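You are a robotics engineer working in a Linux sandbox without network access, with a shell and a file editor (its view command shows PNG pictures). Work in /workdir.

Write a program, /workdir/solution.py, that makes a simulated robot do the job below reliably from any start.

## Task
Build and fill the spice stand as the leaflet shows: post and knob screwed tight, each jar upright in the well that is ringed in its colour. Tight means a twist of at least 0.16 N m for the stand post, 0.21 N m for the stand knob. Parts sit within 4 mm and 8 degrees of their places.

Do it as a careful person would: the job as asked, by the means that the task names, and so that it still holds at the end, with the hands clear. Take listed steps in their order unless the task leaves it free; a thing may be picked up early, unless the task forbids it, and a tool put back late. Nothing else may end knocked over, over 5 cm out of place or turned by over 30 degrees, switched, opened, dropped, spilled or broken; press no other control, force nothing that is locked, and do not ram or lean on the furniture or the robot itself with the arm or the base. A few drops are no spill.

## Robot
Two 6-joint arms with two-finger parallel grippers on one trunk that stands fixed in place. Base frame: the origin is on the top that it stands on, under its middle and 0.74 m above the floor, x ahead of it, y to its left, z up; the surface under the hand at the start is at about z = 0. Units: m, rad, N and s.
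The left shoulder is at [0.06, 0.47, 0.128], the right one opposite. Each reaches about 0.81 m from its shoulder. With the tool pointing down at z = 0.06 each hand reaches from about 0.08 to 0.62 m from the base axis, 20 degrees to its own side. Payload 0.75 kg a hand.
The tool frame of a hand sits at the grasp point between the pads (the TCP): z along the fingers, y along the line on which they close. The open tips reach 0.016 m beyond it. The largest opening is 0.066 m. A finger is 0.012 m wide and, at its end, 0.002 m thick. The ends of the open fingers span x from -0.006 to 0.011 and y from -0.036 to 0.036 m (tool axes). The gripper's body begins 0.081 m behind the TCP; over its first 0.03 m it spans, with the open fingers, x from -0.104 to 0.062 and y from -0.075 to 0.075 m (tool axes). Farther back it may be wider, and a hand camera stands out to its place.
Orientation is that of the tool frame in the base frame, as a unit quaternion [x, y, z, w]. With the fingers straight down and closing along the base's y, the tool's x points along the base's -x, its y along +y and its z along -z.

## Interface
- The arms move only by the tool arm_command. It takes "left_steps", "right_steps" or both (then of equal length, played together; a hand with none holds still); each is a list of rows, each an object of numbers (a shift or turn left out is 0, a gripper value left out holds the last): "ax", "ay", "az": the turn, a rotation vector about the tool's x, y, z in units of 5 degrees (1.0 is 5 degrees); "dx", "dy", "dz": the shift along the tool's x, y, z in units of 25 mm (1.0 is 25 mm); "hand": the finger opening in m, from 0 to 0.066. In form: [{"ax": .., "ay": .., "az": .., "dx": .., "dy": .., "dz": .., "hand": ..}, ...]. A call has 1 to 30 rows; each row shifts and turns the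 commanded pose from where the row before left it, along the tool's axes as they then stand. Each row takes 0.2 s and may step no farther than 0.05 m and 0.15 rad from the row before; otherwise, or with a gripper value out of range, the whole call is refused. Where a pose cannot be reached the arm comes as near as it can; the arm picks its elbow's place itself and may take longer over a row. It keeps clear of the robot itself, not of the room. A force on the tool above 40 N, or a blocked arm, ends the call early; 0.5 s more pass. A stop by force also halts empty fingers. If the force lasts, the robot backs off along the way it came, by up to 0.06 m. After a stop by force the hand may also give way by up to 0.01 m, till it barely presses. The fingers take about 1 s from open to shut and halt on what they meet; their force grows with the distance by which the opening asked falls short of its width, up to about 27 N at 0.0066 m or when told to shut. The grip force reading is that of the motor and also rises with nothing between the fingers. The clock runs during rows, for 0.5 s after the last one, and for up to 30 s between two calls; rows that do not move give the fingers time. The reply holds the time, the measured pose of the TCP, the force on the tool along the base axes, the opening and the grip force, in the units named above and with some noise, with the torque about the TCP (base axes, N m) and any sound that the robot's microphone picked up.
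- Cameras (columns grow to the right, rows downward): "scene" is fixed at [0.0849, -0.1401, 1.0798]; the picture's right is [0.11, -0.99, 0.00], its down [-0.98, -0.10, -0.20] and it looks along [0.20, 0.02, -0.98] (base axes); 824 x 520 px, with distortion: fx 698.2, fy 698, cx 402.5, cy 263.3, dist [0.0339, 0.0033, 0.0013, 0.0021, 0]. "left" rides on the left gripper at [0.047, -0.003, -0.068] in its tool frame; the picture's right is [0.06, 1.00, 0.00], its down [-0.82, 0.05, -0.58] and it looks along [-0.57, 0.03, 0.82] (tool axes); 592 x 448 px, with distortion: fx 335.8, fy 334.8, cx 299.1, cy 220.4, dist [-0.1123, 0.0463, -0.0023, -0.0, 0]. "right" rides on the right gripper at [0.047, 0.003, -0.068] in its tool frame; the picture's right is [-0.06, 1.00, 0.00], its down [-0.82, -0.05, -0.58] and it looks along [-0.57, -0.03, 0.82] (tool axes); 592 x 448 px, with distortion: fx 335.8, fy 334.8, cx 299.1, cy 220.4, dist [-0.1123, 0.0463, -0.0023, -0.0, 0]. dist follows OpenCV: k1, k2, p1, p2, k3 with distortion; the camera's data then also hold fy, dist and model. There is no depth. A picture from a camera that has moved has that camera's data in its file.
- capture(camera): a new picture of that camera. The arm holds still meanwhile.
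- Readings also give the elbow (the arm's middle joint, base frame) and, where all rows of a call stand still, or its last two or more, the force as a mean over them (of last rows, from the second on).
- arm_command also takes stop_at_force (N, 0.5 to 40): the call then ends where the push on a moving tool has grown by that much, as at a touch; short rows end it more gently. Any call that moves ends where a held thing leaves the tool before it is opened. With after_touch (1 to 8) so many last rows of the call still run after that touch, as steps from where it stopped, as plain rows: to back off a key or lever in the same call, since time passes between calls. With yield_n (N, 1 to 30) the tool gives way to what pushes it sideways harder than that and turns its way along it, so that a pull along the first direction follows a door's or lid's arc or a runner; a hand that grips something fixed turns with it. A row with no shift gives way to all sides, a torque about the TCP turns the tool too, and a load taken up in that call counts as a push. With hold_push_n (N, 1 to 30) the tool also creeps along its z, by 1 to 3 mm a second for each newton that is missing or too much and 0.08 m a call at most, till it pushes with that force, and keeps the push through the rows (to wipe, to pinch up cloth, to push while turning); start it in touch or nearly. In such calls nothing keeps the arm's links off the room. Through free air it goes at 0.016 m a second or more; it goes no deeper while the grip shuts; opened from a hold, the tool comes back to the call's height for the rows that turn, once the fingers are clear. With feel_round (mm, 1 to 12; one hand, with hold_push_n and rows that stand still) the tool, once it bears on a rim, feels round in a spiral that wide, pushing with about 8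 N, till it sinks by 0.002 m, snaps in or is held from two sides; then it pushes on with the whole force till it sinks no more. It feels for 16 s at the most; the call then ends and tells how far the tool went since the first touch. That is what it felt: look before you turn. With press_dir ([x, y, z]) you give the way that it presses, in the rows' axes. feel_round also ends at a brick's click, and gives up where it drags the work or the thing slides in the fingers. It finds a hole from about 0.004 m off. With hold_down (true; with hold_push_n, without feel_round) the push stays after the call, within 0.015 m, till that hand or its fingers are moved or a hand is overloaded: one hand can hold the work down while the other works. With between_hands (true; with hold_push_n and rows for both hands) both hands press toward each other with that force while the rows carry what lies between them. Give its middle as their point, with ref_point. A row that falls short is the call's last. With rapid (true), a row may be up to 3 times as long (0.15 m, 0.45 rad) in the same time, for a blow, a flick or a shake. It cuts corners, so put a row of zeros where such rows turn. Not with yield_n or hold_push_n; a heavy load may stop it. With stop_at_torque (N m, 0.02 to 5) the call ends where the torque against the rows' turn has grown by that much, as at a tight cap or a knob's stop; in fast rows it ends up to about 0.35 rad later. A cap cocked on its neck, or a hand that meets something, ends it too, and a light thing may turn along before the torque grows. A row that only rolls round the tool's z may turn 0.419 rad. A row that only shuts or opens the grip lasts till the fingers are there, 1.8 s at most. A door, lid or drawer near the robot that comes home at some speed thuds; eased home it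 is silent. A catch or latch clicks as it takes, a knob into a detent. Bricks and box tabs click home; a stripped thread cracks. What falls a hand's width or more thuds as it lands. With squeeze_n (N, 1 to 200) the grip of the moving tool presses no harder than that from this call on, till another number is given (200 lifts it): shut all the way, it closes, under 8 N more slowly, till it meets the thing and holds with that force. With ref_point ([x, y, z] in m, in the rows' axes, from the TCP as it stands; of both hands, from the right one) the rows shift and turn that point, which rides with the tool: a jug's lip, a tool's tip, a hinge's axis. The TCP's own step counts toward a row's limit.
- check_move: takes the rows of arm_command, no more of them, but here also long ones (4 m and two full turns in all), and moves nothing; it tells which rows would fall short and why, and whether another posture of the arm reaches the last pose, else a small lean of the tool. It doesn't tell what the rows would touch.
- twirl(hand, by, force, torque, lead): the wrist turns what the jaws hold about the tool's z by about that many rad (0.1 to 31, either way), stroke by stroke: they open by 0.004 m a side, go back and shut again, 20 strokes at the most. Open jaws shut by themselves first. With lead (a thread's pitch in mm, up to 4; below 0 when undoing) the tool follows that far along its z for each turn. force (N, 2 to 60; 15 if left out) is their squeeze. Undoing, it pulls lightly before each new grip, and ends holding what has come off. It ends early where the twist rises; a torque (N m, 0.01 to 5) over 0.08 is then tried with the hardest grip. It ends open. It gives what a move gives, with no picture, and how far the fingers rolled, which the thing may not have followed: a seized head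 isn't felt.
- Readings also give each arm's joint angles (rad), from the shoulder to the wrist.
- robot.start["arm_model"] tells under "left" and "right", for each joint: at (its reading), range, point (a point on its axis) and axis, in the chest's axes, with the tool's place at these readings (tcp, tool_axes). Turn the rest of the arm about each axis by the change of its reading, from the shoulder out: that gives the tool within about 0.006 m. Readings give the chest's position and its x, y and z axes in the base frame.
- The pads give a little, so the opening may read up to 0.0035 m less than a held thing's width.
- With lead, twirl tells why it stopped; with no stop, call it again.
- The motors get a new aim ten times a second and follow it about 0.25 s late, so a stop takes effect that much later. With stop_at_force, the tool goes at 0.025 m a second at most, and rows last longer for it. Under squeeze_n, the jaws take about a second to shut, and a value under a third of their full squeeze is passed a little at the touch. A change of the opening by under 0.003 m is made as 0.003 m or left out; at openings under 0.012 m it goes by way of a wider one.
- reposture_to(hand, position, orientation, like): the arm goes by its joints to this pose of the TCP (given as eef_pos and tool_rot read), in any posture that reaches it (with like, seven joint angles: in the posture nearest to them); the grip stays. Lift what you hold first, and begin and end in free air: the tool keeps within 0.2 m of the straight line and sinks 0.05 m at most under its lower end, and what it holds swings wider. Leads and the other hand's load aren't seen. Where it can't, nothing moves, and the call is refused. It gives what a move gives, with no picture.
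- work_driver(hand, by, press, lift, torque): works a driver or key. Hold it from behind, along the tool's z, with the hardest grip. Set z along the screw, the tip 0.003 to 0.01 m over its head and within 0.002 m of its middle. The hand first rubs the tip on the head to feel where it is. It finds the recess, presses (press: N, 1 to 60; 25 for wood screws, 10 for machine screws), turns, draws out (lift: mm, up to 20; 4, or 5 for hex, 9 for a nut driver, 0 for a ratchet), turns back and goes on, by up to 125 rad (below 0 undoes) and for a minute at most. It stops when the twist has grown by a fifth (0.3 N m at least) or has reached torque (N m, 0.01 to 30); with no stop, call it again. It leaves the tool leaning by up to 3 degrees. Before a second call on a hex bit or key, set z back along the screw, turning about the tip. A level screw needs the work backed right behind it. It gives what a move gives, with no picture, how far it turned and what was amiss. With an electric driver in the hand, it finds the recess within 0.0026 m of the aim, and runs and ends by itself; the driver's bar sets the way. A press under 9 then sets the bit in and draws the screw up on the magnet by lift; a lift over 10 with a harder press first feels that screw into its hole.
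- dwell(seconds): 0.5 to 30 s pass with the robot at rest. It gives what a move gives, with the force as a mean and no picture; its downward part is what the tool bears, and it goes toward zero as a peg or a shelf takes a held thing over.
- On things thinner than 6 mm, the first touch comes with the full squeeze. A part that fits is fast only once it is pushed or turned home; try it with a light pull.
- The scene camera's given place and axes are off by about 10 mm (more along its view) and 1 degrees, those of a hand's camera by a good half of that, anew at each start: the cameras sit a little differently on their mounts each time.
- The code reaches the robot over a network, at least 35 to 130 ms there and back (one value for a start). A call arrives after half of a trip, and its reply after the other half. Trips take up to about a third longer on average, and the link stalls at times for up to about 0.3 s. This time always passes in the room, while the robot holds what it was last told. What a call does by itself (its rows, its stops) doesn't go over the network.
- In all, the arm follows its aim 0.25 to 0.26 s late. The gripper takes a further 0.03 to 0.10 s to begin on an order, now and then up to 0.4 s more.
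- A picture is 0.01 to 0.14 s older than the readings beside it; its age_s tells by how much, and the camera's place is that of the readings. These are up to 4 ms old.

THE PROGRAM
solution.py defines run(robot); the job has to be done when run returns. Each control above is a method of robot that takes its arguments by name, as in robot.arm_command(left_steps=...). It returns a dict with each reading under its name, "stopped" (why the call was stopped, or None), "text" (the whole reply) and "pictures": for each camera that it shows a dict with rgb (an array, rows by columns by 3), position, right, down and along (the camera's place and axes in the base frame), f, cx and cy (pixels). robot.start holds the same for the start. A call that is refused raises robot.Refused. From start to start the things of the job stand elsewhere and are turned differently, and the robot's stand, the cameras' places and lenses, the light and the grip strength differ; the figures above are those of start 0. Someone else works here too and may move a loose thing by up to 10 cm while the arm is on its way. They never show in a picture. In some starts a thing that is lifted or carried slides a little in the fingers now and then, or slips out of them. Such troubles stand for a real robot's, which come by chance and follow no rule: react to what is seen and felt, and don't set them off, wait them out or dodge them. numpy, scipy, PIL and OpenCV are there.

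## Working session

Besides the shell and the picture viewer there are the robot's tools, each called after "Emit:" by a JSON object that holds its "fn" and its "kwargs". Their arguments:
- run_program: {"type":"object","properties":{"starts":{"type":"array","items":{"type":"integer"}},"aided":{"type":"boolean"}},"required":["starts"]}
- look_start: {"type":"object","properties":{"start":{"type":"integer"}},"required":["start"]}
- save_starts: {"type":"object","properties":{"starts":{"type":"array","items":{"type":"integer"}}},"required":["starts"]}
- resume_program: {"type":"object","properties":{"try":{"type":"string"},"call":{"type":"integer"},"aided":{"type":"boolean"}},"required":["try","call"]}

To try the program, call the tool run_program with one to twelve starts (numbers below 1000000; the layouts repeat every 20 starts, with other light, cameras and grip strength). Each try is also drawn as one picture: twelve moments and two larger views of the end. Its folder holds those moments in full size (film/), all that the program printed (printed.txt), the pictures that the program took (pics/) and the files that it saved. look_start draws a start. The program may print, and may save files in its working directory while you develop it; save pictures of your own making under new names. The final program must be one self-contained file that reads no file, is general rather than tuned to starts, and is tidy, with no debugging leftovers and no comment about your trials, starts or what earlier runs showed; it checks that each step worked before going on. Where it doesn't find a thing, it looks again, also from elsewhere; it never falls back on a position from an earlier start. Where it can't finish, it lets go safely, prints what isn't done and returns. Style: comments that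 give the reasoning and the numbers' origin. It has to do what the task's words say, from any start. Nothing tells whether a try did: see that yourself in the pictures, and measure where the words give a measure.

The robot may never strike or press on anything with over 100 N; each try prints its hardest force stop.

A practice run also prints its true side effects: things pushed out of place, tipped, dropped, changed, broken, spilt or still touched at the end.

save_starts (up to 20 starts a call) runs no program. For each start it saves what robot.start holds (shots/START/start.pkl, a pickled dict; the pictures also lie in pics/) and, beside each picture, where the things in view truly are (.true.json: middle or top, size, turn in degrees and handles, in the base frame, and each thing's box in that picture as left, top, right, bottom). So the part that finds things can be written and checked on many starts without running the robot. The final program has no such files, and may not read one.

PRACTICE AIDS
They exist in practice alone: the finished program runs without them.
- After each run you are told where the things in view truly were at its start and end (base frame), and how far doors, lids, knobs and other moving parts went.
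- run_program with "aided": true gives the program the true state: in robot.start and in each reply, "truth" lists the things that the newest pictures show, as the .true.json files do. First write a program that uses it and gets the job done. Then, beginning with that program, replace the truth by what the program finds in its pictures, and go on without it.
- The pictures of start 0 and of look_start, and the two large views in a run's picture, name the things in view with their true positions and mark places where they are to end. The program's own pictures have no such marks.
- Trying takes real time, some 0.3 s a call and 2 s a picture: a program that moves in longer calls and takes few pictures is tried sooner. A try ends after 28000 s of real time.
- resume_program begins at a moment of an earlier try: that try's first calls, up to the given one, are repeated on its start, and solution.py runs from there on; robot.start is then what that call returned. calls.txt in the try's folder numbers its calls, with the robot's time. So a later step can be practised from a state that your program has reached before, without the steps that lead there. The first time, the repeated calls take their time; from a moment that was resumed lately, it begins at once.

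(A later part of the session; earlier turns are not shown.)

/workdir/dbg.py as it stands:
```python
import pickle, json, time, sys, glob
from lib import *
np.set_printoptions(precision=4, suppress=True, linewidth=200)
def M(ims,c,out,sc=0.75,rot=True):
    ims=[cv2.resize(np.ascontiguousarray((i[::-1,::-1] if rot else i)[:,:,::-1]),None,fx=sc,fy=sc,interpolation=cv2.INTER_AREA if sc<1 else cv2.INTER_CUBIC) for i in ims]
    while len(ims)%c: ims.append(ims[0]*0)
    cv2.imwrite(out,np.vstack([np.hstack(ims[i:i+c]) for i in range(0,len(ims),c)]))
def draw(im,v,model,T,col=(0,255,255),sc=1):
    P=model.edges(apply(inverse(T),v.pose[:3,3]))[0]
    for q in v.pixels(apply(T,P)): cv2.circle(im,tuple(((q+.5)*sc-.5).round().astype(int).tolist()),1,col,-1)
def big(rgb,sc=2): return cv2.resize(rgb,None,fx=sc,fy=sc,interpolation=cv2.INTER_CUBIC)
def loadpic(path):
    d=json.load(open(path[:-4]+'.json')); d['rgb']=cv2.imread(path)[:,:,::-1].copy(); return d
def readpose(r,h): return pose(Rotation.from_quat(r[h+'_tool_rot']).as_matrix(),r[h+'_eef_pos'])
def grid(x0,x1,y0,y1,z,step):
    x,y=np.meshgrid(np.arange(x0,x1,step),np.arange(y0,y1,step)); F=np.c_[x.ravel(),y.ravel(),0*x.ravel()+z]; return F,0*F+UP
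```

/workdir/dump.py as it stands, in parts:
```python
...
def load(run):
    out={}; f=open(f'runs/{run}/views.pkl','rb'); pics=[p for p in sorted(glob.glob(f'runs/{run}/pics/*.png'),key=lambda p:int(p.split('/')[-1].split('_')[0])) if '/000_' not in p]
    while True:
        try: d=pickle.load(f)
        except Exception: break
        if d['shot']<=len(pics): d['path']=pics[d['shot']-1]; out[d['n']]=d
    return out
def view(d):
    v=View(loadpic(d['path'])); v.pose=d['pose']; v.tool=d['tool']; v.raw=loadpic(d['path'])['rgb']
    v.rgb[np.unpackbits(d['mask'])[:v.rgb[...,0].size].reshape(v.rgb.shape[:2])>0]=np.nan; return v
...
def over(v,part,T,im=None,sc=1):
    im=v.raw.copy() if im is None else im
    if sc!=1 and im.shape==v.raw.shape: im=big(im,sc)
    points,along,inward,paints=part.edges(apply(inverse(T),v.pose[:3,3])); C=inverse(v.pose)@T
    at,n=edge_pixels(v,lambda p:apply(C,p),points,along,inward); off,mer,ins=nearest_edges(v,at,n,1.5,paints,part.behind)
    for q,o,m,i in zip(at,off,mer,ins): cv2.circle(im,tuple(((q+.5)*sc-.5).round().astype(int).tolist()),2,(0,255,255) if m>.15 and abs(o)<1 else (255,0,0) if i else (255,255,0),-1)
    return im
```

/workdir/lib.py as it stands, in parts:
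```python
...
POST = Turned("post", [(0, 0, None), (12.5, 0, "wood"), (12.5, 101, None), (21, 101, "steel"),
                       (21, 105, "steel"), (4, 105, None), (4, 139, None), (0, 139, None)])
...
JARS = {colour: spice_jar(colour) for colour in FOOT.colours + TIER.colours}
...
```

Emit:
{"fn": "run_program", "kwargs": {"starts": [100,102,103,107,108,113,116,117], "aided": true}}

```text
start 100: the program ran to its end; ended at 1455 s after 871 calls; force stops 0; side effects: none; picture: runs/022_start100/film.png
truly, at the start (base frame, m): spice stand foot middle [0.332, -0.112, 0.022], turned -86.0 degrees; spice tier middle [0.34, -0.457, 0.014], turned -69.0 degrees; green oregano jar middle [0.322, 0.128, 0.042], turned -6.0 degrees; white sea salt jar middle [0.247, 0.2, 0.042], turned 1.0 degrees; red paprika jar middle [0.397, 0.056, 0.042], turned 8.0 degrees; blue thyme jar middle [0.322, 0.272, 0.042], turned 15.0 degrees; yellow mustard jar middle [0.397, 0.2, 0.042], turned -6.0 degrees; brown cumin jar middle [0.247, 0.056, 0.042], turned 1.0 degrees; orange cayenne jar middle [0.247, 0.272, 0.042], turned 8.0 degrees; purple sage jar middle [0.322, 0.056, 0.042], turned 15.0 degrees; black allspice jar middle [0.247, 0.128, 0.042], turned -6.0 degrees; teal parsley jar middle [0.397, 0.272, 0.042], turned 1.0 degrees; pink ginger jar middle [0.322, 0.2, 0.042], turned 8.0 degrees; stand post middle [0.404, -0.321, 0.074], turned -94.0 degrees; stand knob middle [0.294, -0.314, 0.023], turned -94.0 degrees; pale blue jar tray middle [0.322, 0.164, 0.006], turned -90.0 degrees
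truly, at the end (base frame, m): spice stand foot middle [0.333, -0.122, 0.022], turned -93.0 degrees; spice tier middle [0.333, -0.122, 0.143], turned -93.0 degrees; green oregano jar middle [0.331, -0.187, 0.048], turned -42.0 degrees; white sea salt jar middle [0.388, -0.158, 0.048], turned -144.0 degrees; yellow mustard jar middle [0.277, -0.086, 0.048], turned -116.0 degrees; brown cumin jar middle [0.276, -0.152, 0.048], turned -125.0 degrees; orange cayenne jar middle [0.39, -0.124, 0.176], turned -83.0 degrees; purple sage jar middle [0.353, -0.068, 0.176], turned 59.0 degrees; black allspice jar middle [0.288, -0.088, 0.176], turned -7.0 degrees; teal parsley jar middle [0.286, -0.153, 0.176], turned -75.0 degrees; pink ginger jar middle [0.348, -0.176, 0.176], turned -68.0 degrees; stand knob middle [0.333, -0.122, 0.172], turned 142.0 degrees; cream parts tray middle [0.342, -0.417, 0.01], turned -94.0 degrees; pale blue jar tray middle [0.322, 0.164, 0.006], turned -90.0 degrees

start 102: the program ran to its end; ended at 1164 s after 710 calls; force stops 0; side effects: none; picture: runs/022_start102/film.png
truly, at the start (base frame, m): spice stand foot middle [0.332, -0.112, 0.022], turned -86.0 degrees; spice tier middle [0.335, -0.447, 0.014], turned -56.0 degrees; green oregano jar middle [0.311, 0.172, 0.042], turned 3.0 degrees; white sea salt jar middle [0.226, 0.232, 0.042], turned 10.0 degrees; red paprika jar middle [0.396, 0.112, 0.042], turned 17.0 degrees; blue thyme jar middle [0.289, 0.315, 0.042], turned 24.0 degrees; yellow mustard jar middle [0.374, 0.255, 0.042], turned 3.0 degrees; brown cumin jar middle [0.247, 0.09, 0.042], turned 10.0 degrees; orange cayenne jar middle [0.215, 0.303, 0.042], turned 17.0 degrees; purple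 sage jar middle [0.322, 0.101, 0.042], turned 24.0 degrees; black allspice jar middle [0.237, 0.161, 0.042], turned 3.0 degrees; teal parsley jar middle [0.363, 0.326, 0.042], turned 10.0 degrees; pink ginger jar middle [0.3, 0.243, 0.042], turned 17.0 degrees; stand post middle [0.368, -0.3, 0.074], turned -81.0 degrees; stand knob middle [0.259, -0.317, 0.023], turned -81.0 degrees; pale blue jar tray middle [0.305, 0.208, 0.006], turned -81.0 degrees
truly, at the end (base frame, m): spice stand foot middle [0.325, -0.112, 0.022], turned -83.0 degrees; spice tier middle [0.326, -0.112, 0.143], turned -84.0 degrees; green oregano jar middle [0.334, -0.177, 0.048], turned -46.0 degrees; white sea salt jar middle [0.386, -0.138, 0.048], turned -34.0 degrees; blue thyme jar middle [0.316, -0.047, 0.048], turned -36.0 degrees; yellow mustard jar middle [0.266, -0.087, 0.048], turned -101.0 degrees; brown cumin jar middle [0.273, -0.151, 0.048], turned -33.0 degrees; orange cayenne jar middle [0.383, -0.106, 0.176], turned 16.0 degrees; purple sage jar middle [0.338, -0.057, 0.176], turned -37.0 degrees; black allspice jar middle [0.277, -0.085, 0.176], turned -14.0 degrees; teal parsley jar middle [0.285, -0.15, 0.176], turned -81.0 degrees; pink ginger jar middle [0.351, -0.164, 0.176], turned -44.0 degrees; stand knob middle [0.325, -0.112, 0.172], turned -86.0 degrees; cream parts tray middle [0.329, -0.407, 0.01], turned -81.0 degrees; pale blue jar tray middle [0.305, 0.208, 0.006], turned -81.0 degrees

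start 103: the program ran to its end; ended at 1157 s after 762 calls; force stops 0; side effects: none; picture: runs/022_start103/film.png
truly, at the start (base frame, m): spice stand foot middle [0.332, -0.062, 0.022], turned -86.0 degrees; spice tier middle [0.333, -0.392, 0.014], turned -69.0 degrees; green oregano jar middle [0.333, 0.2, 0.042], turned 0.0 degrees; white sea salt jar middle [0.251, 0.264, 0.042], turned 7.0 degrees; red paprika jar middle [0.416, 0.137, 0.042], turned 14.0 degrees; blue thyme jar middle [0.317, 0.343, 0.042], turned 21.0 degrees; yellow mustard jar middle [0.4, 0.28, 0.042], turned 0.0 degrees; brown cumin jar middle [0.267, 0.121, 0.042], turned 7.0 degrees; orange cayenne jar middle [0.243, 0.335, 0.042], turned 14.0 degrees; purple sage jar middle [0.341, 0.129, 0.042], turned 21.0 degrees; black allspice jar middle [0.259, 0.192, 0.042], turned 0.0 degrees; teal parsley jar middle [0.392, 0.352, 0.042], turned 7.0 degrees; pink ginger jar middle [0.325, 0.272, 0.042], turned 14.0 degrees; stand post middle [0.399, -0.256, 0.074], turned -94.0 degrees; stand knob middle [0.289, -0.248, 0.023], turned -94.0 degrees; pale blue jar tray middle [0.329, 0.236, 0.006], turned -84.0 degrees
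truly, at the end (base frame, m): spice stand foot middle [0.321, -0.069, 0.022], turned -78.0 degrees; spice tier middle [0.321, -0.069, 0.143], turned -79.0 degrees; blue thyme jar middle [0.308, -0.004, 0.048], turned -34.0 degrees; yellow mustard jar middle [0.259, -0.049, 0.048], turned 4.0 degrees; brown cumin jar middle [0.272, -0.113, 0.048], turned -32.0 degrees; orange cayenne jar middle [0.378, -0.058, 0.176], turned -2.0 degrees; purple sage jar middle [0.328, -0.013, 0.176], turned -24.0 degrees; black allspice jar middle [0.269, -0.047, 0.176], turned -15.0 degrees; teal parsley jar middle [0.283, -0.112, 0.176], turned -68.0 degrees; pink ginger jar middle [0.35, -0.12, 0.176], turned -46.0 degrees; stand knob middle [0.321, -0.069, 0.172], turned -96.0 degrees; cream parts tray middle [0.336, -0.352, 0.01], turned -94.0 degrees; pale blue jar tray middle [0.329, 0.236, 0.006], turned -84.0 degrees

start 107: the program ran to its end; ended at 1164 s after 733 calls; force stops 0; side effects: none; picture: runs/022_start107/film.png
truly, at the start (base frame, m): spice stand foot middle [0.332, -0.112, 0.022], turned -86.0 degrees; spice tier middle [0.338, -0.443, 0.014], turned -59.0 degrees; green oregano jar middle [0.334, 0.129, 0.042], turned -6.0 degrees; white sea salt jar middle [0.259, 0.201, 0.042], turned 1.0 degrees; red paprika jar middle [0.409, 0.057, 0.042], turned 8.0 degrees; blue thyme jar middle [0.334, 0.273, 0.042], turned 15.0 degrees; yellow mustard jar middle [0.409, 0.201, 0.042], turned -6.0 degrees; brown cumin jar middle [0.259, 0.057, 0.042], turned 1.0 degrees; orange cayenne jar middle [0.259, 0.273, 0.042], turned 8.0 degrees; purple sage jar middle [0.334, 0.057, 0.042], turned 15.0 degrees; black allspice jar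 middle [0.259, 0.129, 0.042], turned -6.0 degrees; teal parsley jar middle [0.409, 0.273, 0.042], turned 1.0 degrees; pink ginger jar middle [0.334, 0.201, 0.042], turned 8.0 degrees; stand post middle [0.377, -0.298, 0.074], turned -84.0 degrees; stand knob middle [0.268, -0.31, 0.023], turned -84.0 degrees; pale blue jar tray middle [0.334, 0.165, 0.006], turned -90.0 degrees
truly, at the end (base frame, m): spice stand foot middle [0.331, -0.102, 0.022], turned -87.0 degrees; spice tier middle [0.331, -0.102, 0.143], turned -88.0 degrees; green oregano jar middle [0.335, -0.167, 0.048], turned -137.0 degrees; white sea salt jar middle [0.39, -0.131, 0.048], turned -39.0 degrees; blue thyme jar middle [0.328, -0.037, 0.048], turned -42.0 degrees; yellow mustard jar middle [0.272, -0.073, 0.048], turned -17.0 degrees; brown cumin jar middle [0.277, -0.138, 0.048], turned -130.0 degrees; orange cayenne jar middle [0.389, -0.099, 0.176], turned -110.0 degrees; purple sage jar middle [0.347, -0.048, 0.176], turned -44.0 degrees; black allspice jar middle [0.283, -0.072, 0.176], turned -5.0 degrees; teal parsley jar middle [0.286, -0.136, 0.176], turned -148.0 degrees; pink ginger jar middle [0.351, -0.155, 0.176], turned -96.0 degrees; stand knob middle [0.331, -0.102, 0.172], turned -87.0 degrees; cream parts tray middle [0.334, -0.404, 0.01], turned -84.0 degrees; pale blue jar tray middle [0.334, 0.165, 0.006], turned -90.0 degrees

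start 108: the program ran to its end; ended at 1315 s after 858 calls; force stops 0; side effects: jar sage is still touched; picture: runs/022_start108/film.png
truly, at the start (base frame, m): spice stand foot middle [0.332, -0.112, 0.022], turned -86.0 degrees; spice tier middle [0.339, -0.444, 0.014], turned -64.0 degrees; green oregano jar middle [0.315, 0.163, 0.042], turned -1.0 degrees; white sea salt jar middle [0.234, 0.228, 0.042], turned 6.0 degrees; red paprika jar middle [0.396, 0.098, 0.042], turned 13.0 degrees; blue thyme jar middle [0.302, 0.307, 0.042], turned 20.0 degrees; yellow mustard jar middle [0.383, 0.242, 0.042], turned -1.0 degrees; brown cumin jar middle [0.247, 0.085, 0.042], turned 6.0 degrees; orange cayenne jar middle [0.227, 0.3, 0.042], turned 13.0 degrees; purple sage jar middle [0.321, 0.092, 0.042], turned 20.0 degrees; black allspice jar middle [0.24, 0.157, 0.042], turned -1.0 degrees; teal parsley jar middle [0.377, 0.313, 0.042], turned 6.0 degrees; pink ginger jar middle [0.309, 0.235, 0.042], turned 13.0 degrees; stand post middle [0.393, -0.303, 0.074], turned -89.0 degrees; stand knob middle [0.283, -0.304, 0.023], turned -89.0 degrees; spice leaflet middle [0.602, -0.1, 0.133], turned -86.0 degrees
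truly, at the end (base frame, m): spice stand foot middle [0.327, -0.107, 0.022], turned -91.0 degrees; spice tier middle [0.327, -0.107, 0.143], turned -91.0 degrees; green oregano jar middle [0.326, -0.172, 0.048], turned -128.0 degrees; white sea salt jar middle [0.385, -0.142, 0.048], turned -3.0 degrees; red paprika jar middle [0.384, -0.076, 0.048], turned -68.0 degrees; blue thyme jar middle [0.328, -0.043, 0.048], turned -32.0 degrees; yellow mustard jar middle [0.271, -0.075, 0.048], turned -99.0 degrees; brown cumin jar middle [0.271, -0.14, 0.048], turned -49.0 degrees; orange cayenne jar middle [0.384, -0.109, 0.176], turned -108.0 degrees; purple sage jar middle [0.251, 0.47, 0.242], turned 97.0 degrees; black allspice jar middle [0.282, -0.074, 0.176], turned -32.0 degrees; teal parsley jar middle [0.281, -0.14, 0.176], turned -128.0 degrees; pink ginger jar middle [0.343, -0.161, 0.176], turned -77.0 degrees; stand post middle [0.327, -0.107, 0.098], turned -64.0 degrees; stand knob middle [0.327, -0.107, 0.172], turned -104.0 degrees; cream parts tray middle [0.339, -0.404, 0.01], turned -89.0 degrees

start 113: the program ran to its end; ended at 332 s after 200 calls; force stops 0; side effects: none; picture: runs/022_start113/film.png
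truly, at the start (base frame, m): spice stand foot middle [0.346, -0.062, 0.022], turned -88.0 degrees; spice tier middle [0.346, -0.396, 0.014], turned -64.0 degrees; green oregano jar middle [0.32, 0.218, 0.042], turned -8.0 degrees; white sea salt jar middle [0.247, 0.293, 0.042], turned -1.0 degrees; red paprika jar middle [0.393, 0.144, 0.042], turned 6.0 degrees; blue thyme jar middle [0.325, 0.362, 0.042], turned 13.0 degrees; yellow mustard jar middle [0.397, 0.288, 0.042], turned -8.0 degrees; brown cumin jar middle [0.243, 0.149, 0.042], turned -1.0 degrees; orange cayenne jar middle [0.25, 0.365, 0.042], turned 6.0 degrees; purple sage jar middle [0.318, 0.146, 0.042], turned 13.0 degrees; black allspice jar middle [0.245, 0.221, 0.042], turned -8.0 degrees; teal parsley jar middle [0.4, 0.36, 0.042], turned -1.0 degrees; pink ginger jar middle [0.322, 0.29, 0.042], turned 6.0 degrees; stand post middle [0.399, -0.255, 0.074], turned -89.0 degrees; stand knob middle [0.289, -0.256, 0.023], turned -89.0 degrees; pale blue jar tray middle [0.321, 0.254, 0.006], turned -92.0 degrees
truly, at the end (base frame, m): spice stand foot middle [0.341, -0.083, 0.022], turned -103.0 degrees; spice tier middle [0.346, -0.396, 0.014], turned -64.0 degrees; green oregano jar middle [0.32, 0.218, 0.042], turned -8.0 degrees; white sea salt jar middle [0.247, 0.293, 0.042], turned -1.0 degrees; red paprika jar middle [0.393, 0.144, 0.042], turned 6.0 degrees; blue thyme jar middle [0.325, 0.362, 0.042], turned 13.0 degrees; yellow mustard jar middle [0.397, 0.288, 0.042], turned -8.0 degrees; brown cumin jar middle [0.243, 0.149, 0.042], turned -1.0 degrees; orange cayenne jar middle [0.25, 0.365, 0.042], turned 6.0 degrees; purple sage jar middle [0.318, 0.146, 0.042],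 turned 13.0 degrees; black allspice jar middle [0.245, 0.221, 0.042], turned -8.0 degrees; teal parsley jar middle [0.4, 0.36, 0.042], turned -1.0 degrees; pink ginger jar middle [0.322, 0.29, 0.042], turned 6.0 degrees; stand post middle [0.341, -0.083, 0.098], turned -75.0 degrees; stand knob middle [0.289, -0.256, 0.023], turned -89.0 degrees; cream parts tray middle [0.346, -0.356, 0.01], turned -89.0 degrees

start 116: the program ran to its end; ended at 565 s after 298 calls; force stops 0; side effects: none; picture: runs/022_start116/film.png
truly, at the start (base frame, m): spice stand foot middle [0.332, -0.012, 0.022], turned -86.0 degrees; spice tier middle [0.355, -0.366, 0.014], turned -64.0 degrees; green oregano jar middle [0.337, 0.267, 0.042], turned -6.0 degrees; white sea salt jar middle [0.262, 0.339, 0.042], turned 1.0 degrees; red paprika jar middle [0.412, 0.196, 0.042], turned 8.0 degrees; blue thyme jar middle [0.336, 0.411, 0.042], turned 15.0 degrees; yellow mustard jar middle [0.412, 0.34, 0.042], turned -6.0 degrees; brown cumin jar middle [0.262, 0.195, 0.042], turned 1.0 degrees; orange cayenne jar middle [0.261, 0.411, 0.042], turned 8.0 degrees; purple sage jar middle [0.337, 0.195, 0.042], turned 15.0 degrees; black allspice jar middle [0.262, 0.267, 0.042], turned -6.0 degrees; teal parsley jar middle [0.411, 0.412, 0.042], turned 1.0 degrees; pink ginger jar middle [0.337, 0.339, 0.042], turned 8.0 degrees; stand post middle [0.407, -0.225, 0.074], turned -89.0 degrees; stand knob middle [0.297, -0.227, 0.023], turned -89.0 degrees; cream parts tray middle [0.354, -0.326, 0.01], turned -89.0 degrees
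truly, at the end (base frame, m): spice stand foot middle [0.332, -0.015, 0.022], turned -100.0 degrees; spice tier middle [0.355, -0.366, 0.014], turned -64.0 degrees; green oregano jar middle [0.337, 0.267, 0.042], turned -6.0 degrees; white sea salt jar middle [0.262, 0.339, 0.042], turned 1.0 degrees; red paprika jar middle [0.412, 0.196, 0.042], turned 8.0 degrees; blue thyme jar middle [0.336, 0.411, 0.042], turned 15.0 degrees; yellow mustard jar middle [0.412, 0.34, 0.042], turned -6.0 degrees; brown cumin jar middle [0.262, 0.195, 0.042], turned 1.0 degrees; orange cayenne jar middle [0.261, 0.411, 0.042], turned 8.0 degrees; purple sage jar middle [0.337, 0.195, 0.042], turned 15.0 degrees; black allspice jar middle [0.262, 0.267, 0.042], turned -6.0 degrees; teal parsley jar middle [0.411, 0.412, 0.042], turned 1.0 degrees; pink ginger jar middle [0.337, 0.339, 0.042], turned 8.0 degrees; stand post middle [0.332, -0.015, 0.098], turned 108.0 degrees; stand knob middle [0.297, -0.227, 0.023], turned -89.0 degrees; cream parts tray middle [0.354, -0.326, 0.01], turned -89.0 degrees

start 117: the program ran to its end; ended at 78 s after 45 calls; force stops 0; side effects: none; picture: runs/022_start117/film.png
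truly, at the start (base frame, m): spice stand foot middle [0.338, -0.113, 0.022], turned -86.0 degrees; spice tier middle [0.336, -0.474, 0.014], turned -55.0 degrees; green oregano jar middle [0.345, 0.143, 0.042], turned -7.0 degrees; white sea salt jar middle [0.272, 0.217, 0.042], turned 0.0 degrees; red paprika jar middle [0.418, 0.069, 0.042], turned 7.0 degrees; blue thyme jar middle [0.348, 0.287, 0.042], turned 14.0 degrees; yellow mustard jar middle [0.422, 0.213, 0.042], turned -7.0 degrees; brown cumin jar middle [0.268, 0.073, 0.042], turned 0.0 degrees; orange cayenne jar middle [0.273, 0.289, 0.042], turned 7.0 degrees; purple sage jar middle [0.343, 0.071, 0.042], turned 14.0 degrees; black allspice jar middle [0.27, 0.145, 0.042], turned -7.0 degrees; teal parsley jar middle [0.423, 0.285, 0.042], turned 0.0 degrees; pink ginger jar middle [0.347, 0.215, 0.042], turned 7.0 degrees; stand post middle [0.367, -0.327, 0.074], turned -80.0 degrees; pale blue jar tray middle [0.346, 0.179, 0.006], turned -91.0 degrees; spice leaflet middle [0.606, -0.105, 0.133], turned -88.0 degrees
truly, at the end (base frame, m): spice stand foot middle [0.338, -0.113, 0.022], turned -86.0 degrees; spice tier middle [0.336, -0.474, 0.014], turned -55.0 degrees; green oregano jar middle [0.345, 0.143, 0.042], turned -7.0 degrees; white sea salt jar middle [0.272, 0.217, 0.042], turned 0.0 degrees; red paprika jar middle [0.418, 0.069, 0.042], turned 7.0 degrees; blue thyme jar middle [0.348, 0.287, 0.042], turned 14.0 degrees; yellow mustard jar middle [0.422, 0.213, 0.042], turned -7.0 degrees; brown cumin jar middle [0.268, 0.073, 0.042], turned 0.0 degrees; orange cayenne jar middle [0.273, 0.289, 0.042], turned 7.0 degrees; purple sage jar middle [0.343, 0.071, 0.042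], turned 14.0 degrees; black allspice jar middle [0.27, 0.145, 0.042], turned -7.0 degrees; teal parsley jar middle [0.423, 0.285, 0.042], turned 0.0 degrees; pink ginger jar middle [0.347, 0.215, 0.042], turned 7.0 degrees; stand post middle [0.367, -0.327, 0.074], turned -80.0 degrees; stand knob middle [0.258, -0.346, 0.023], turned -80.0 degrees; cream parts tray middle [0.33, -0.435, 0.01], turned -80.0 degrees
```

```bash
cd /workdir; for s in 100 102 103 107 108 113 116 117; do echo "=== $s"; grep -E 'Trouble|Not in place|built|END|Traceback|Error|relay|    call|find|calib ' runs/022_start$s/log.txt | cut -c1-200 | grep -v -E 'the torque|torque against' | uniq | head -24; done
```

```text
=== 100
   calib [9, 9] 1.6 err [-2 -3  0] tilt 0.0/0 yaw -87.3/-86.0 [array([-0.8, -0.1,  0.1, -0. , -1.7, -0.8]), array([-1.7,  0.3,  0.1,  2.1,  2.1, -1.5])] 0.6
[67 t130 cpu10] find post
[80 t152 cpu11] find tier
[345 t603 cpu34] relay white jar 
Trouble: not where expected: white jar
[363 t642 cpu40] relay white jar 
[673 t1105 cpu63] relay pink jar 
[722 t1191 cpu71] relay teal jar 
[767 t1274 cpu78] relay orange jar 
The stand is built and filled.
END 871 1454.9 254 91.140396474
=== 102
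   calib [9, 9] 1.8 err [1 4 0] tilt 0.0/0 yaw -85.8/-86.0 [array([ 1. , -0.7,  0.2, -1.4,  1.3, -2. ]), array([-1.4,  0.1,  0.1,  4.9, -1. , -0.7])] 0.7
[161 t260 cpu12] relay green jar 
[234 t387 cpu21] relay white jar 
[514 t818 cpu40] relay pink jar 
[560 t903 cpu47] relay teal jar 
[603 t983 cpu54] relay orange jar 
The stand is built and filled.
END 710 1164.2 193 65.526388517
=== 103
   calib [9, 9] 2.6 err [-5  6  0] tilt 0.0/0 yaw -85.6/-86.0 [array([-1. ,  0.4,  0.2,  5.4,  3.2, -5.5]), array([ 0.7,  0.3, -0.1,  0.8, -0.6, -0.2])] 0.7
[63 t113 cpu9] find knob
[118 t220 cpu30] relay post 
Trouble: not where expected: post
[132 t253 cpu32] find post
[240 t389 cpu35] relay green jar 
[321 t510 cpu45] relay white jar 
The stand is built and filled.
END 762 1156.9 222 82.0422287
=== 107
   calib [9, 9] 2.1 err [ 1 -2  0] tilt 0.0/0 yaw -87.4/-86.0 [array([-1.3,  0.2,  0.3,  1. , -3.1, -2.6]), array([-1.6,  0.1,  0. ,  2. ,  1.3, -1. ])] 0.7
[168 t259 cpu12] relay green jar 
[215 t344 cpu18] relay white jar 
[527 t809 cpu39] relay pink jar 
[575 t898 cpu48] relay teal jar 
[623 t986 cpu56] relay orange jar 
The stand is built and filled.
END 733 1164.2 200 68.474410593
=== 108
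   calib [9, 9] 1.6 err [4 4 0] tilt 0.0/0 yaw -85.6/-86.0 [array([ 1.8, -0.6,  0.1, -2.3,  2.1, -2.8]), array([-0.2, -0.2,  0.1,  3. , -2.6, -1.6])] 0.7
[176 t264 cpu13] relay green jar 
[244 t376 cpu22] relay white jar 
    call 257 arm_command t408 ['stopped in row 2 (left hand): the held thing left the tool; the commanded pose is now the measured one']
Trouble: the left arm was stopped on its way: stopped in row 2 (left hand): the held thing left the tool; the commanded pose is now the measured one
[270 t432 cpu29] relay white jar 
[583 t884 cpu51] relay pink jar 
[629 t963 cpu58] relay teal jar 
[676 t1043 cpu65] relay orange jar 
Trouble: the purple jar is not seen in the fingers
Not in place: purple jar
END 858 1314.6 224 82.152892153
=== 113
   calib [9, 9] 2.7 err [6 5 0] tilt 0.0/0 yaw -86.0/-88.0 [array([-0.5,  0.8, -0.1,  4.2,  0.8, -1.6]), array([ 2.3,  0.8, -0.1, -2.9, -5.1,  1.6])] 0.7
[64 t130 cpu10] find knob
[196 t318 cpu17] relay green jar 
Traceback (most recent call last):
  File "solution.py", line 1673, in relay
RuntimeError: generator raised StopIteration
END 200 331.7 59 17.109262245
=== 116
   calib [9, 9] 3.4 err [2 2 0] tilt 0.0/0 yaw -85.8/-86.0 [array([ 0.5,  0. , -0.2, -0.1,  0.5,  1.6]), array([ 0.6,  0.4,  0.1, -0.4, -1.9,  0.1])] 0.5
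[66 t136 cpu11] find knob
[295 t555 cpu66] relay green jar 
Traceback (most recent call last):
  File "solution.py", line 1673, in relay
RuntimeError: generator raised StopIteration
END 298 564.8 97 66.465367292
=== 117
   calib [9, 9] 2.2 err [ 8 -8  0] tilt 0.0/0 yaw -86.7/-86.0 [array([ 0.4,  0.2,  0.1, -4.1, -4.4, -3.4]), array([-0.6,  0.4, -0. , -2.1,  0.3,  2.7])] 0.7
Traceback (most recent call last):
END 45 78.0 19 3.270273929
```

```bash
cd /workdir && echo 117; tail -12 runs/022_start117/log.txt | cut -c1-160; echo 116; grep -v ' near ' runs/022_start116/log.txt | sed -n 1,75p | cut -c1-130
```

```text
117
    try: Job(robot).work()
         ~~~~~~~~~~~~~~~^^
  File "solution.py", line 1770, in work
    self.lookout.calibrate()
    ~~~~~~~~~~~~~~~~~~~~~~^^
  File "solution.py", line 1817, in g
    r=f(self,*a,**k)
  File "solution.py", line 1120, in calibrate
    fit, _ = self.near(next(self.views_of(foot[:3, 3], arms=self.arms[:1])), FOOT)
                       ~~~~^^^^^^^^^^^^^^^^^^^^^^^^^^^^^^^^^^^^^^^^^^^^^^^^
StopIteration
END 45 78.0 19 3.270273929
116
[0 t0 cpu1] calibrate
      5 anywhere foot 274 0.95 err [ 1 -3 -8] tilt 1.2/0 yaw -86.3/-86.0
   calib [9, 9] 3.4 err [2 2 0] tilt 0.0/0 yaw -85.8/-86.0 [array([ 0.5,  0. , -0.2, -0.1,  0.5,  1.6]), array([ 0.6,  0.4,  0.1, 
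[49 t102 cpu4] survey
      51 anywhere tier NONE
      51 anywhere green jar 145 0.82 err [0 4 0] tilt 0.4/0
      51 anywhere white jar 135 0.84 err [ 0  0 -1] tilt 3.6/0
      51 anywhere red jar 162 0.90 err [1 4 0] tilt 0.3/0
      51 anywhere blue jar 131 0.74 err [-2  4 -1] tilt 0.8/0
      51 anywhere yellow jar 143 0.79 err [-2  4  0] tilt 0.5/0
      51 anywhere brown jar 101 0.93 err [ 1  2 -1] tilt 0.5/0
      51 anywhere pink jar 126 0.76 err [-2  4  0] tilt 0.7/0
      51 anywhere orange jar 127 0.74 err [-2  3  0] tilt 0.1/0
      51 anywhere purple jar 146 0.81 err [1 4 0] tilt 0.1/0
      51 anywhere black jar 138 0.82 err [0 2 0] tilt 0.5/0
      51 anywhere teal jar 88 0.70 err [-2  4 -1] tilt 0.3/0
      51 anywhere post 90 0.46 err [166 337  -2] tilt 4.0/0
      51 anywhere knob 72 0.42 err [278 260  -1] tilt 0.4/0
      53 anywhere tier 75 0.31 err [ -9 358   6] tilt 0.6/0 yaw -50.4/-64.0
      53 anywhere post 44 0.58 err [137 145  -1] tilt 0.6/0
      53 anywhere knob 38 0.67 err [144 666  -1] tilt 0.1/0
      56 anywhere tier 235 1.00 err [ 5  2 -1] tilt 0.3/0 yaw -63.2/-64.0
      56 anywhere post 168 0.89 err [ 4  3 -1] tilt 0.6/0
[58 t120 cpu9] inspect black jar
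[61 t127 cpu10] inspect knob
[66 t136 cpu11] find knob
      68 anywhere knob 51 0.44 err [148 667  -3] tilt 81.3/0
[68 t137 cpu12] inspect knob
      73 anywhere knob 114 0.54 err [ 44 682  -4] tilt 90.7/0
[73 t145 cpu13] inspect knob
      80 anywhere knob 46 0.88 err [-25 657  -3] tilt 87.6/0
[80 t155 cpu15] inspect knob
      85 anywhere knob 80 0.57 err [ 71 703  -7] tilt 91.0/0
[85 t166 cpu17] inspect knob
      92 anywhere knob 50 0.67 err [111 442   0] tilt 67.1/0
[92 t174 cpu19] inspect knob
      97 anywhere knob NONE
      99 anywhere knob 37 0.62 err [113 654  -1] tilt 76.6/0
[99 t188 cpu22] inspect knob
      104 anywhere knob 33 0.42 err [-18 684  -4] tilt 87.5/0
[104 t195 cpu24] inspect knob
      111 anywhere knob 74 0.44 err [286 328 -10] tilt 98.4/0
[111 t207 cpu27] inspect knob
      116 anywhere knob NONE
      118 anywhere knob 95 0.55 err [283 308  -7] tilt 78.6/0
[118 t223 cpu30] inspect knob
      123 anywhere knob NONE
      125 anywhere knob 59 0.79 err [ 48 665   1] tilt 83.9/0
[125 t242 cpu34] inspect knob
      130 anywhere knob NONE
      132 anywhere knob 93 0.56 err [-104  558    0] tilt 84.9/0
[132 t258 cpu38] inspect knob
      137 anywhere knob 100 0.60 err [-104  527   -2] tilt 85.5/0
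[137 t273 cpu41] inspect knob
      145 anywhere knob 29 0.48 err [208 429  -2] tilt 0.7/0
[145 t295 cpu44] inspect knob
      150 anywhere knob NONE
      153 anywhere knob 75 0.93 err [-197  782   -3] tilt 84.6/0
[153 t321 cpu49] inspect knob
      159 anywhere knob 36 0.90 err [-26 501  -2] tilt 82.5/0
[159 t340 cpu51] inspect knob
      166 anywhere knob 29 0.52 err [284 370  -1] tilt 0.3/0
[166 t356 cpu55] inspect knob
      171 anywhere knob 102 0.44 err [287  42  -4] tilt 93.8/0
[171 t367 cpu57] inspect knob
      178 anywhere knob 94 0.41 err [284 265  -8] tilt 94.5/0
[178 t385 cpu59] inspect knob
      179 anywhere knob 93 0.40 err [274  55  -8] tilt 110.9/0
[179 t391 cpu61] inspect knob
      181 anywhere knob 136 0.79 err [ 5 -2 -2] tilt 0.1/0
[181 t398 cpu62] inspect knob
[184 t407 cpu62] install post
      plan post [ 0.41  -0.222  0.003] [ 0.334 -0.01   0.028] (15, 'right', 'tilt0')
[184 t407 cpu62] pick right post tilt0
[194 t420 cpu62] lower right right 
```

```bash
cd /workdir && awk '/install post/{f=1} f' runs/022_start113/log.txt | cut -c1-130 | sed -e 's/  */ /g' | awk '/roll 0.04/{printf "%s ",$6; next} {print}' | head -90
```

```text
[82 t166 cpu14] install post
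 plan post [ 0.41 -0.249 0.003] [ 0.352 -0.057 0.028] (18, 'right', 'tilt0')
[83 t169 cpu14] pick right post tilt0
 86 near knob shown 0.00 NONE
 86 near post shown 1.00 120 0.84 err [12 6 -2] tilt 0.9/0
 86 near tier shown 0.10 NONE
 89 near post shown 1.00 147 0.90 err [11 7 -2] tilt 0.8/0
 91 near post shown 1.00 147 0.90 err [11 7 -2] tilt 0.8/0
[93 t183 cpu14] lower right right 
 95 held [ -0.8 1.2 105.5] [-0.002 -0.006 -1. ] 104 0.73 gap 0.0389 err [ 7 5 -1] tilt 0.6/1
 95 near foot shown 0.56 160 0.99 err [6 6 0] tilt 0.2/0 yaw -85.9/-88.0
 95 sight off [-1. 1.1 48.1] 0.3 deg F [-7.5, -8.6, -4.5]
 98 held [ -0.8 1.3 105.4] [-0.002 -0.007 -1. ] 114 0.80 gap 0.0389 err [ 7 4 -1] tilt 0.1/1
 98 near foot shown 0.53 153 0.99 err [6 5 0] tilt 0.3/0 yaw -85.9/-88.0
 98 sight off [-0.2 -0.6 22.3] 0.2 deg F [6.3, 8.8, 1.3]
 100 held [ -0.9 1.3 105.4] [-0.001 -0.007 -1. ] 121 0.85 gap 0.0389 err [6 5 0] tilt 0.2/1
 100 near foot shown 0.53 150 0.99 err [6 5 0] tilt 0.4/0 yaw -85.9/-88.0
 100 sight off [-0.9 -1.3 10.4] 0.2 deg F [5.9, 8.9, 1.3]
 102 held [ 0.9 1.9 105.3] [-0.02 -0.013 -1. ] 122 0.85 gap 0.0389 err [ 6 5 -1] tilt 0.6/0
 102 near foot shown 0.51 148 0.99 err [6 5 0] tilt 0.3/0 yaw -86.2/-88.0
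 102 sight off [-0.5 -0.8 5.1] 0.5 deg F [2.8, 3.8, 10.5]
[102 t193 cpu15] tighten right post tilt0
0.04 0.07 0.09 0.06  109 roll 2.78 -> 2.79 0.04 -14.2 0.0389 
 111 roll -5.60 -> -2.79 0.0 0.4 0.0619 
 112 near foot shown 0.45 126 0.98 err [6 6 0] tilt 0.4/0 yaw -88.2/-90.0
 113 near post shown 1.00 123 0.77 err [6 5 0] tilt 0.5/0
 116 near post shown 1.00 122 0.77 err [7 5 0] tilt 0.5/0
0.08 0.08 0.07 0.07  123 roll 5.43 -> 2.78 0.06 -4.9 0.0385 
 125 roll -5.60 -> -2.80 -0.01 1.5 0.0616 
 126 near foot shown 0.44 129 0.99 err [6 5 0] tilt 0.4/0 yaw -88.5/-90.0
 127 near post shown 1.00 139 0.86 err [7 4 0] tilt 0.6/0
 131 near post shown 1.00 137 0.86 err [6 4 0] tilt 0.6/0
0.05 0.05 0.07 0.06  138 roll 5.44 -> 2.79 0.05 -5.6 0.0385 
 140 roll -5.60 -> -2.80 -0.01 -2.1 0.0623 
 141 near foot shown 0.43 127 0.99 err [7 5 0] tilt 0.3/0 yaw -95.5/-97.0
 142 near post shown 1.00 132 0.82 err [ 7 5 -1] tilt 0.5/0
 145 near post shown 1.00 126 0.80 err [7 5 0] tilt 0.4/0
0.09 0.08 0.07 0.1  152 roll 5.44 -> 2.79 0.03 -5.7 0.0389 
 154 roll -5.60 -> -2.79 0.01 0.5 0.0616 
 155 near foot shown 0.44 123 0.96 err [6 5 0] tilt 0.4/0 yaw -99.3/-101.0
 156 near post shown 1.00 138 0.87 err [7 5 0] tilt 0.5/0
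 159 near post shown 1.00 122 0.77 err [7 5 0] tilt 0.5/0
0.06 0.07 0.05 0.07  call 166 arm_command t286 ['stopped in row 29 (right hand): the torque grew by the amount asked; the commanded pose is now the
 166 roll 5.44 -> 2.73 -0.26 4.0 0.0389 stopped in row 29 (right hand): the torque grew by the amount asked; the commanded po
0.18  169 roll -5.57 -> -2.81 0.03 -1.1 0.0616 
 170 near foot shown 0.45 130 0.99 err [6 5 0] tilt 0.3/0 yaw -101.6/-103.0
 171 near post shown 0.97 124 0.78 err [ 6 4 -1] tilt 1.3/0
 178 near post shown 1.00 127 0.80 err [8 5 0] tilt 1.2/0
 181 near post shown 1.00 114 0.72 err [ 6 4 -1] tilt 1.2/0
 184 near post shown 1.00 113 0.73 err [ 7 4 -1] tilt 0.7/0
0.27 0.31 0.3 0.32 0.32 0.37 0.6  196 near foot shown 0.59 162 0.99 err [7 5 0] tilt 0.4/0 yaw -101.8/-103.0
 196 near post shown 1.00 116 0.77 err [8 5 0] tilt 1.4/0
 SEATED post ([0.341, -0.083, 0.098], 0) ([0.341, -0.083, 0.022], -103.0)
[196 t318 cpu17] install green jar
 plan green jar [0.323 0.226 0.005] [ 0.334 -0.142 0.01 ] None
[196 t318 cpu17] relay green jar 
Traceback (most recent call last):
 File "solution.py", line 1649, in spare_spots
 view = next(self.lookout.views_of(np.array([0.27, 0, 0]), (), 0.42, (10, 20), free))
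StopIteration

The above exception was the direct cause of the following exception:

Traceback (most recent call last):
 File "solution.py", line 1854, in run
 try: Job(robot).work()
 ~~~~~~~~~~~~~~~^^
 File "solution.py", line 1768, in work
 self.install(part)
 ~~~~~~~~~~~~^^^^^^
 File "solution.py", line 1817, in g
 r=f(self,*a,**k)
 File "solution.py", line 1703, in install
 if (cramped or not move) and not on_stud and self.relay(part, rating + 0.003):
 ~~~~~~~~~~^^^^^^^^^^^^^^^^^^^^^^
 File "solution.py", line 1817, in g
 r=f(self,*a,**k)
 File "solution.py", line 1673, in relay
 for spot in self.spare_spots(part):
 ~~~~~~~~~~~~~~~~^^^^^^
RuntimeError: generator raised StopIteration
END 200 331.7 59 17.109262245
```

```bash
cd /workdir && echo 100; awk '/^\[345 /{f=1} /^\[363 /{f=0} f' runs/022_start100/log.txt | cut -c1-130 | sed -e 's/  */ /g' | grep -v plan | head -40; echo 103;  grep -E 'post' runs/022_start103/log.txt | cut -c1-130 | sed -e 's/  */ /g' | grep -v plan| head -22; echo 108; awk '/install purple/{f=1} f' runs/022_start108/log.txt | cut -c1-150 | sed -e 's/  */ /g' | head -32
```

```text
100
[345 t603 cpu34] install white jar
[345 t603 cpu34] relay white jar 
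[350 t623 cpu38] pick left white jar tilt10
 353 near pink jar shown 0.81 116 0.86 err [ 1 -1 3] tilt 0.2/0
 353 near black jar shown 0.89 112 0.85 err [1 0 1] tilt 0.5/0
 353 near orange jar shown 0.38 38 0.75 err [ 4 -1 0] tilt 0.6/0
 353 near teal jar shown 0.31 34 0.85 err [ 3 -4 2] tilt 0.8/0
 353 near yellow jar shown 0.31 49 0.92 err [ 0 -3 2] tilt 0.5/0
 353 near purple jar shown 1.00 134 0.86 err [-1 0 2] tilt 0.2/0
 353 near blue jar shown 0.83 111 0.82 err [ 3 -2 2] tilt 0.2/0
 353 near white jar shown 1.00 126 0.84 err [ 2 -1 2] tilt 0.2/0
 356 near white jar shown 1.00 NONE
Trouble: not where expected: white jar
[356 t633 cpu39] recover
[359 t637 cpu39] inspect white jar
 361 near pink jar shown 1.00 137 0.78 err [ 1 -1 4] tilt 0.4/0
 361 near black jar shown 1.00 168 0.93 err [ 1 -1 1] tilt 0.4/0
 361 near orange jar shown 1.00 129 0.75 err [ 3 -1 1] tilt 0.5/0
 361 near teal jar shown 0.57 87 0.87 err [ 2 -3 3] tilt 0.2/0
 361 near yellow jar shown 0.25 NONE
 361 near purple jar shown 1.00 140 0.82 err [-1 -1 3] tilt 0.3/0
 361 near blue jar shown 1.00 135 0.78 err [ 2 -2 3] tilt 0.3/0
 361 near white jar shown 1.00 96 0.64 err [0 0 4] tilt 1.3/0
 363 near pink jar shown 0.80 111 0.82 err [ 1 -1 3] tilt 0.1/0
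 363 near black jar shown 0.86 120 0.86 err [ 1 -1 1] tilt 0.3/0
 363 near red jar shown 0.81 114 0.86 err [-1 -1 3] tilt 1.1/0
 363 near orange jar shown 1.00 154 0.88 err [ 4 -1 2] tilt 0.2/0
 363 near teal jar shown 1.00 146 0.85 err [ 2 -3 2] tilt 0.2/0
 363 near yellow jar shown 0.58 77 0.78 err [ 1 -2 2] tilt 0.2/0
 363 near purple jar shown 1.00 142 0.86 err [-1 0 2] tilt 0.1/0
 363 near blue jar shown 1.00 140 0.80 err [ 3 -2 1] tilt 0.2/0
 363 near white jar shown 1.00 132 0.92 err [1 0 3] tilt 0.7/0
103
 48 anywhere post 44 0.60 err [145 161 -2] tilt 0.3/0
 105 near post shown 0.74 31 0.46 err [128 148 -2] tilt 1.5/0
 107 near post shown 0.34 37 0.55 err [126 152 -2] tilt 0.9/0
 110 near post shown 0.17 NONE
 112 near post shown 0.18 NONE
[118 t220 cpu30] install post
[118 t220 cpu30] relay post 
[122 t236 cpu31] pick right post tilt20
 125 near post shown 0.93 NONE
Trouble: not where expected: post
[127 t245 cpu31] inspect post
 129 near post shown 1.00 NONE
 131 near post shown 1.00 NONE
[132 t253 cpu32] find post
 134 anywhere post 109 0.83 err [-2 8 -1] tilt 0.4/0
[134 t256 cpu32] inspect post
 136 near post shown 1.00 162 0.89 err [-3 5 0] tilt 0.5/0
[136 t258 cpu32] install post
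[136 t258 cpu32] pick right post tilt0
 139 near post shown 1.00 112 0.83 err [-1 7 -1] tilt 0.5/0
 142 near post shown 1.00 128 0.81 err [-2 6 -1] tilt 0.4/0
 145 near post shown 1.00 132 0.84 err [-2 6 -1] tilt 0.5/0
108
[745 t1160 cpu73] install purple jar
 plan purple jar [0.321 0.097 0.005] [ 0.35 -0.049 0.139] (14, 'left', 'tilt40')
[745 t1160 cpu73] pick left purple jar tilt40
 749 near purple jar shown 1.00 136 0.87 err [1 7 1] tilt 0.4/0
 752 near purple jar shown 1.00 102 0.68 err [2 7 1] tilt 0.3/0
[754 t1175 cpu74] lower left left 
Trouble: the purple jar is not seen in the fingers
[757 t1180 cpu74] recover
[759 t1183 cpu74] free_hand left
[759 t1183 cpu74] put_aside left [0.323 0.097 0.005]
 762 held [36.5 0.7 51.3] [-0.638 -0.011 -0.77 ] 93 0.79 gap 0.0389 err [0 6 1] tilt 0.9/1
 767 near purple jar shown 0.82 101 0.79 err [1 7 1] tilt 0.6/0
[767 t1194 cpu75] install purple jar
 plan purple jar [0.323 0.099 0.005] [ 0.35 -0.049 0.139] (15, 'left', 'tilt40')
[767 t1194 cpu76] pick left purple jar tilt40
 770 near purple jar shown 1.00 135 0.86 err [1 7 1] tilt 0.4/0
 773 near purple jar shown 1.00 100 0.66 err [1 6 1] tilt 0.3/0
[775 t1205 cpu76] lower left left 
 779 held [36.5 0.5 51.2] [-0.641 -0.008 -0.767] 67 0.57 gap 0.0389 err [ 4 6 -1] tilt 0.7/0
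 779 near tier shown 0.10 22 0.96 err [5 4 0] tilt 0.1/0 yaw -90.5/-91.0
 779 sight off [-0.6 1.8 41.2] 0.6 deg F [1.4, -1.7, 1.7]
 784 held [36.5 0.6 51.2] [-0.641 -0.009 -0.767] 73 0.62 gap 0.0389 err [4 6 0] tilt 0.5/0
 784 near tier shown 0.16 29 0.78 err [ 5 4 -1] tilt 0.2/0 yaw -90.4/-91.0
 784 sight off [ 0.7 -0.1 19. ] 0.5 deg F [1.4, -1.1, 2.7]
Trouble: the purple jar is not seen in the fingers
[786 t1222 cpu77] recover
[789 t1227 cpu77] free_hand left
[789 t1227 cpu77] put_aside left [0.323 0.098 0.004]
 793 held [36.6 0.4 51.2] [-0.643 -0.006 -0.766] 89 0.75 gap 0.0386 err [1 6 0] tilt 0.4/0
 798 near purple jar shown 0.82 100 0.79 err [1 6 1] tilt 0.6/0
[798 t1238 cpu77] install purple jar
 plan purple jar [0.325 0.101 0.005] [ 0.35 -0.049 0.139] (15, 'left', 'tilt40')
```

```bash
cd /workdir && python3 - <<'E'
from dump import *
ims=[]
D=load('022_start108')
for n in (757,779,786):
    d=D[n]; v=view(d); ims.append(over(v,JARS['purple'],d['tool']@D[784]['in_hand'],sc=1))
D=load('022_start100'); d=D[356]; v=view(d); ims.append(over(v,JARS['white'],d['places']['white jar']))
D=load('022_start103')
for n in (48,107):
    d=D[n]; v=view(d); ims.append(over(v,POST,D[105]['places']['post']))
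M(ims,3,'v.png',1.0)
E
```

```text
(no output)
```

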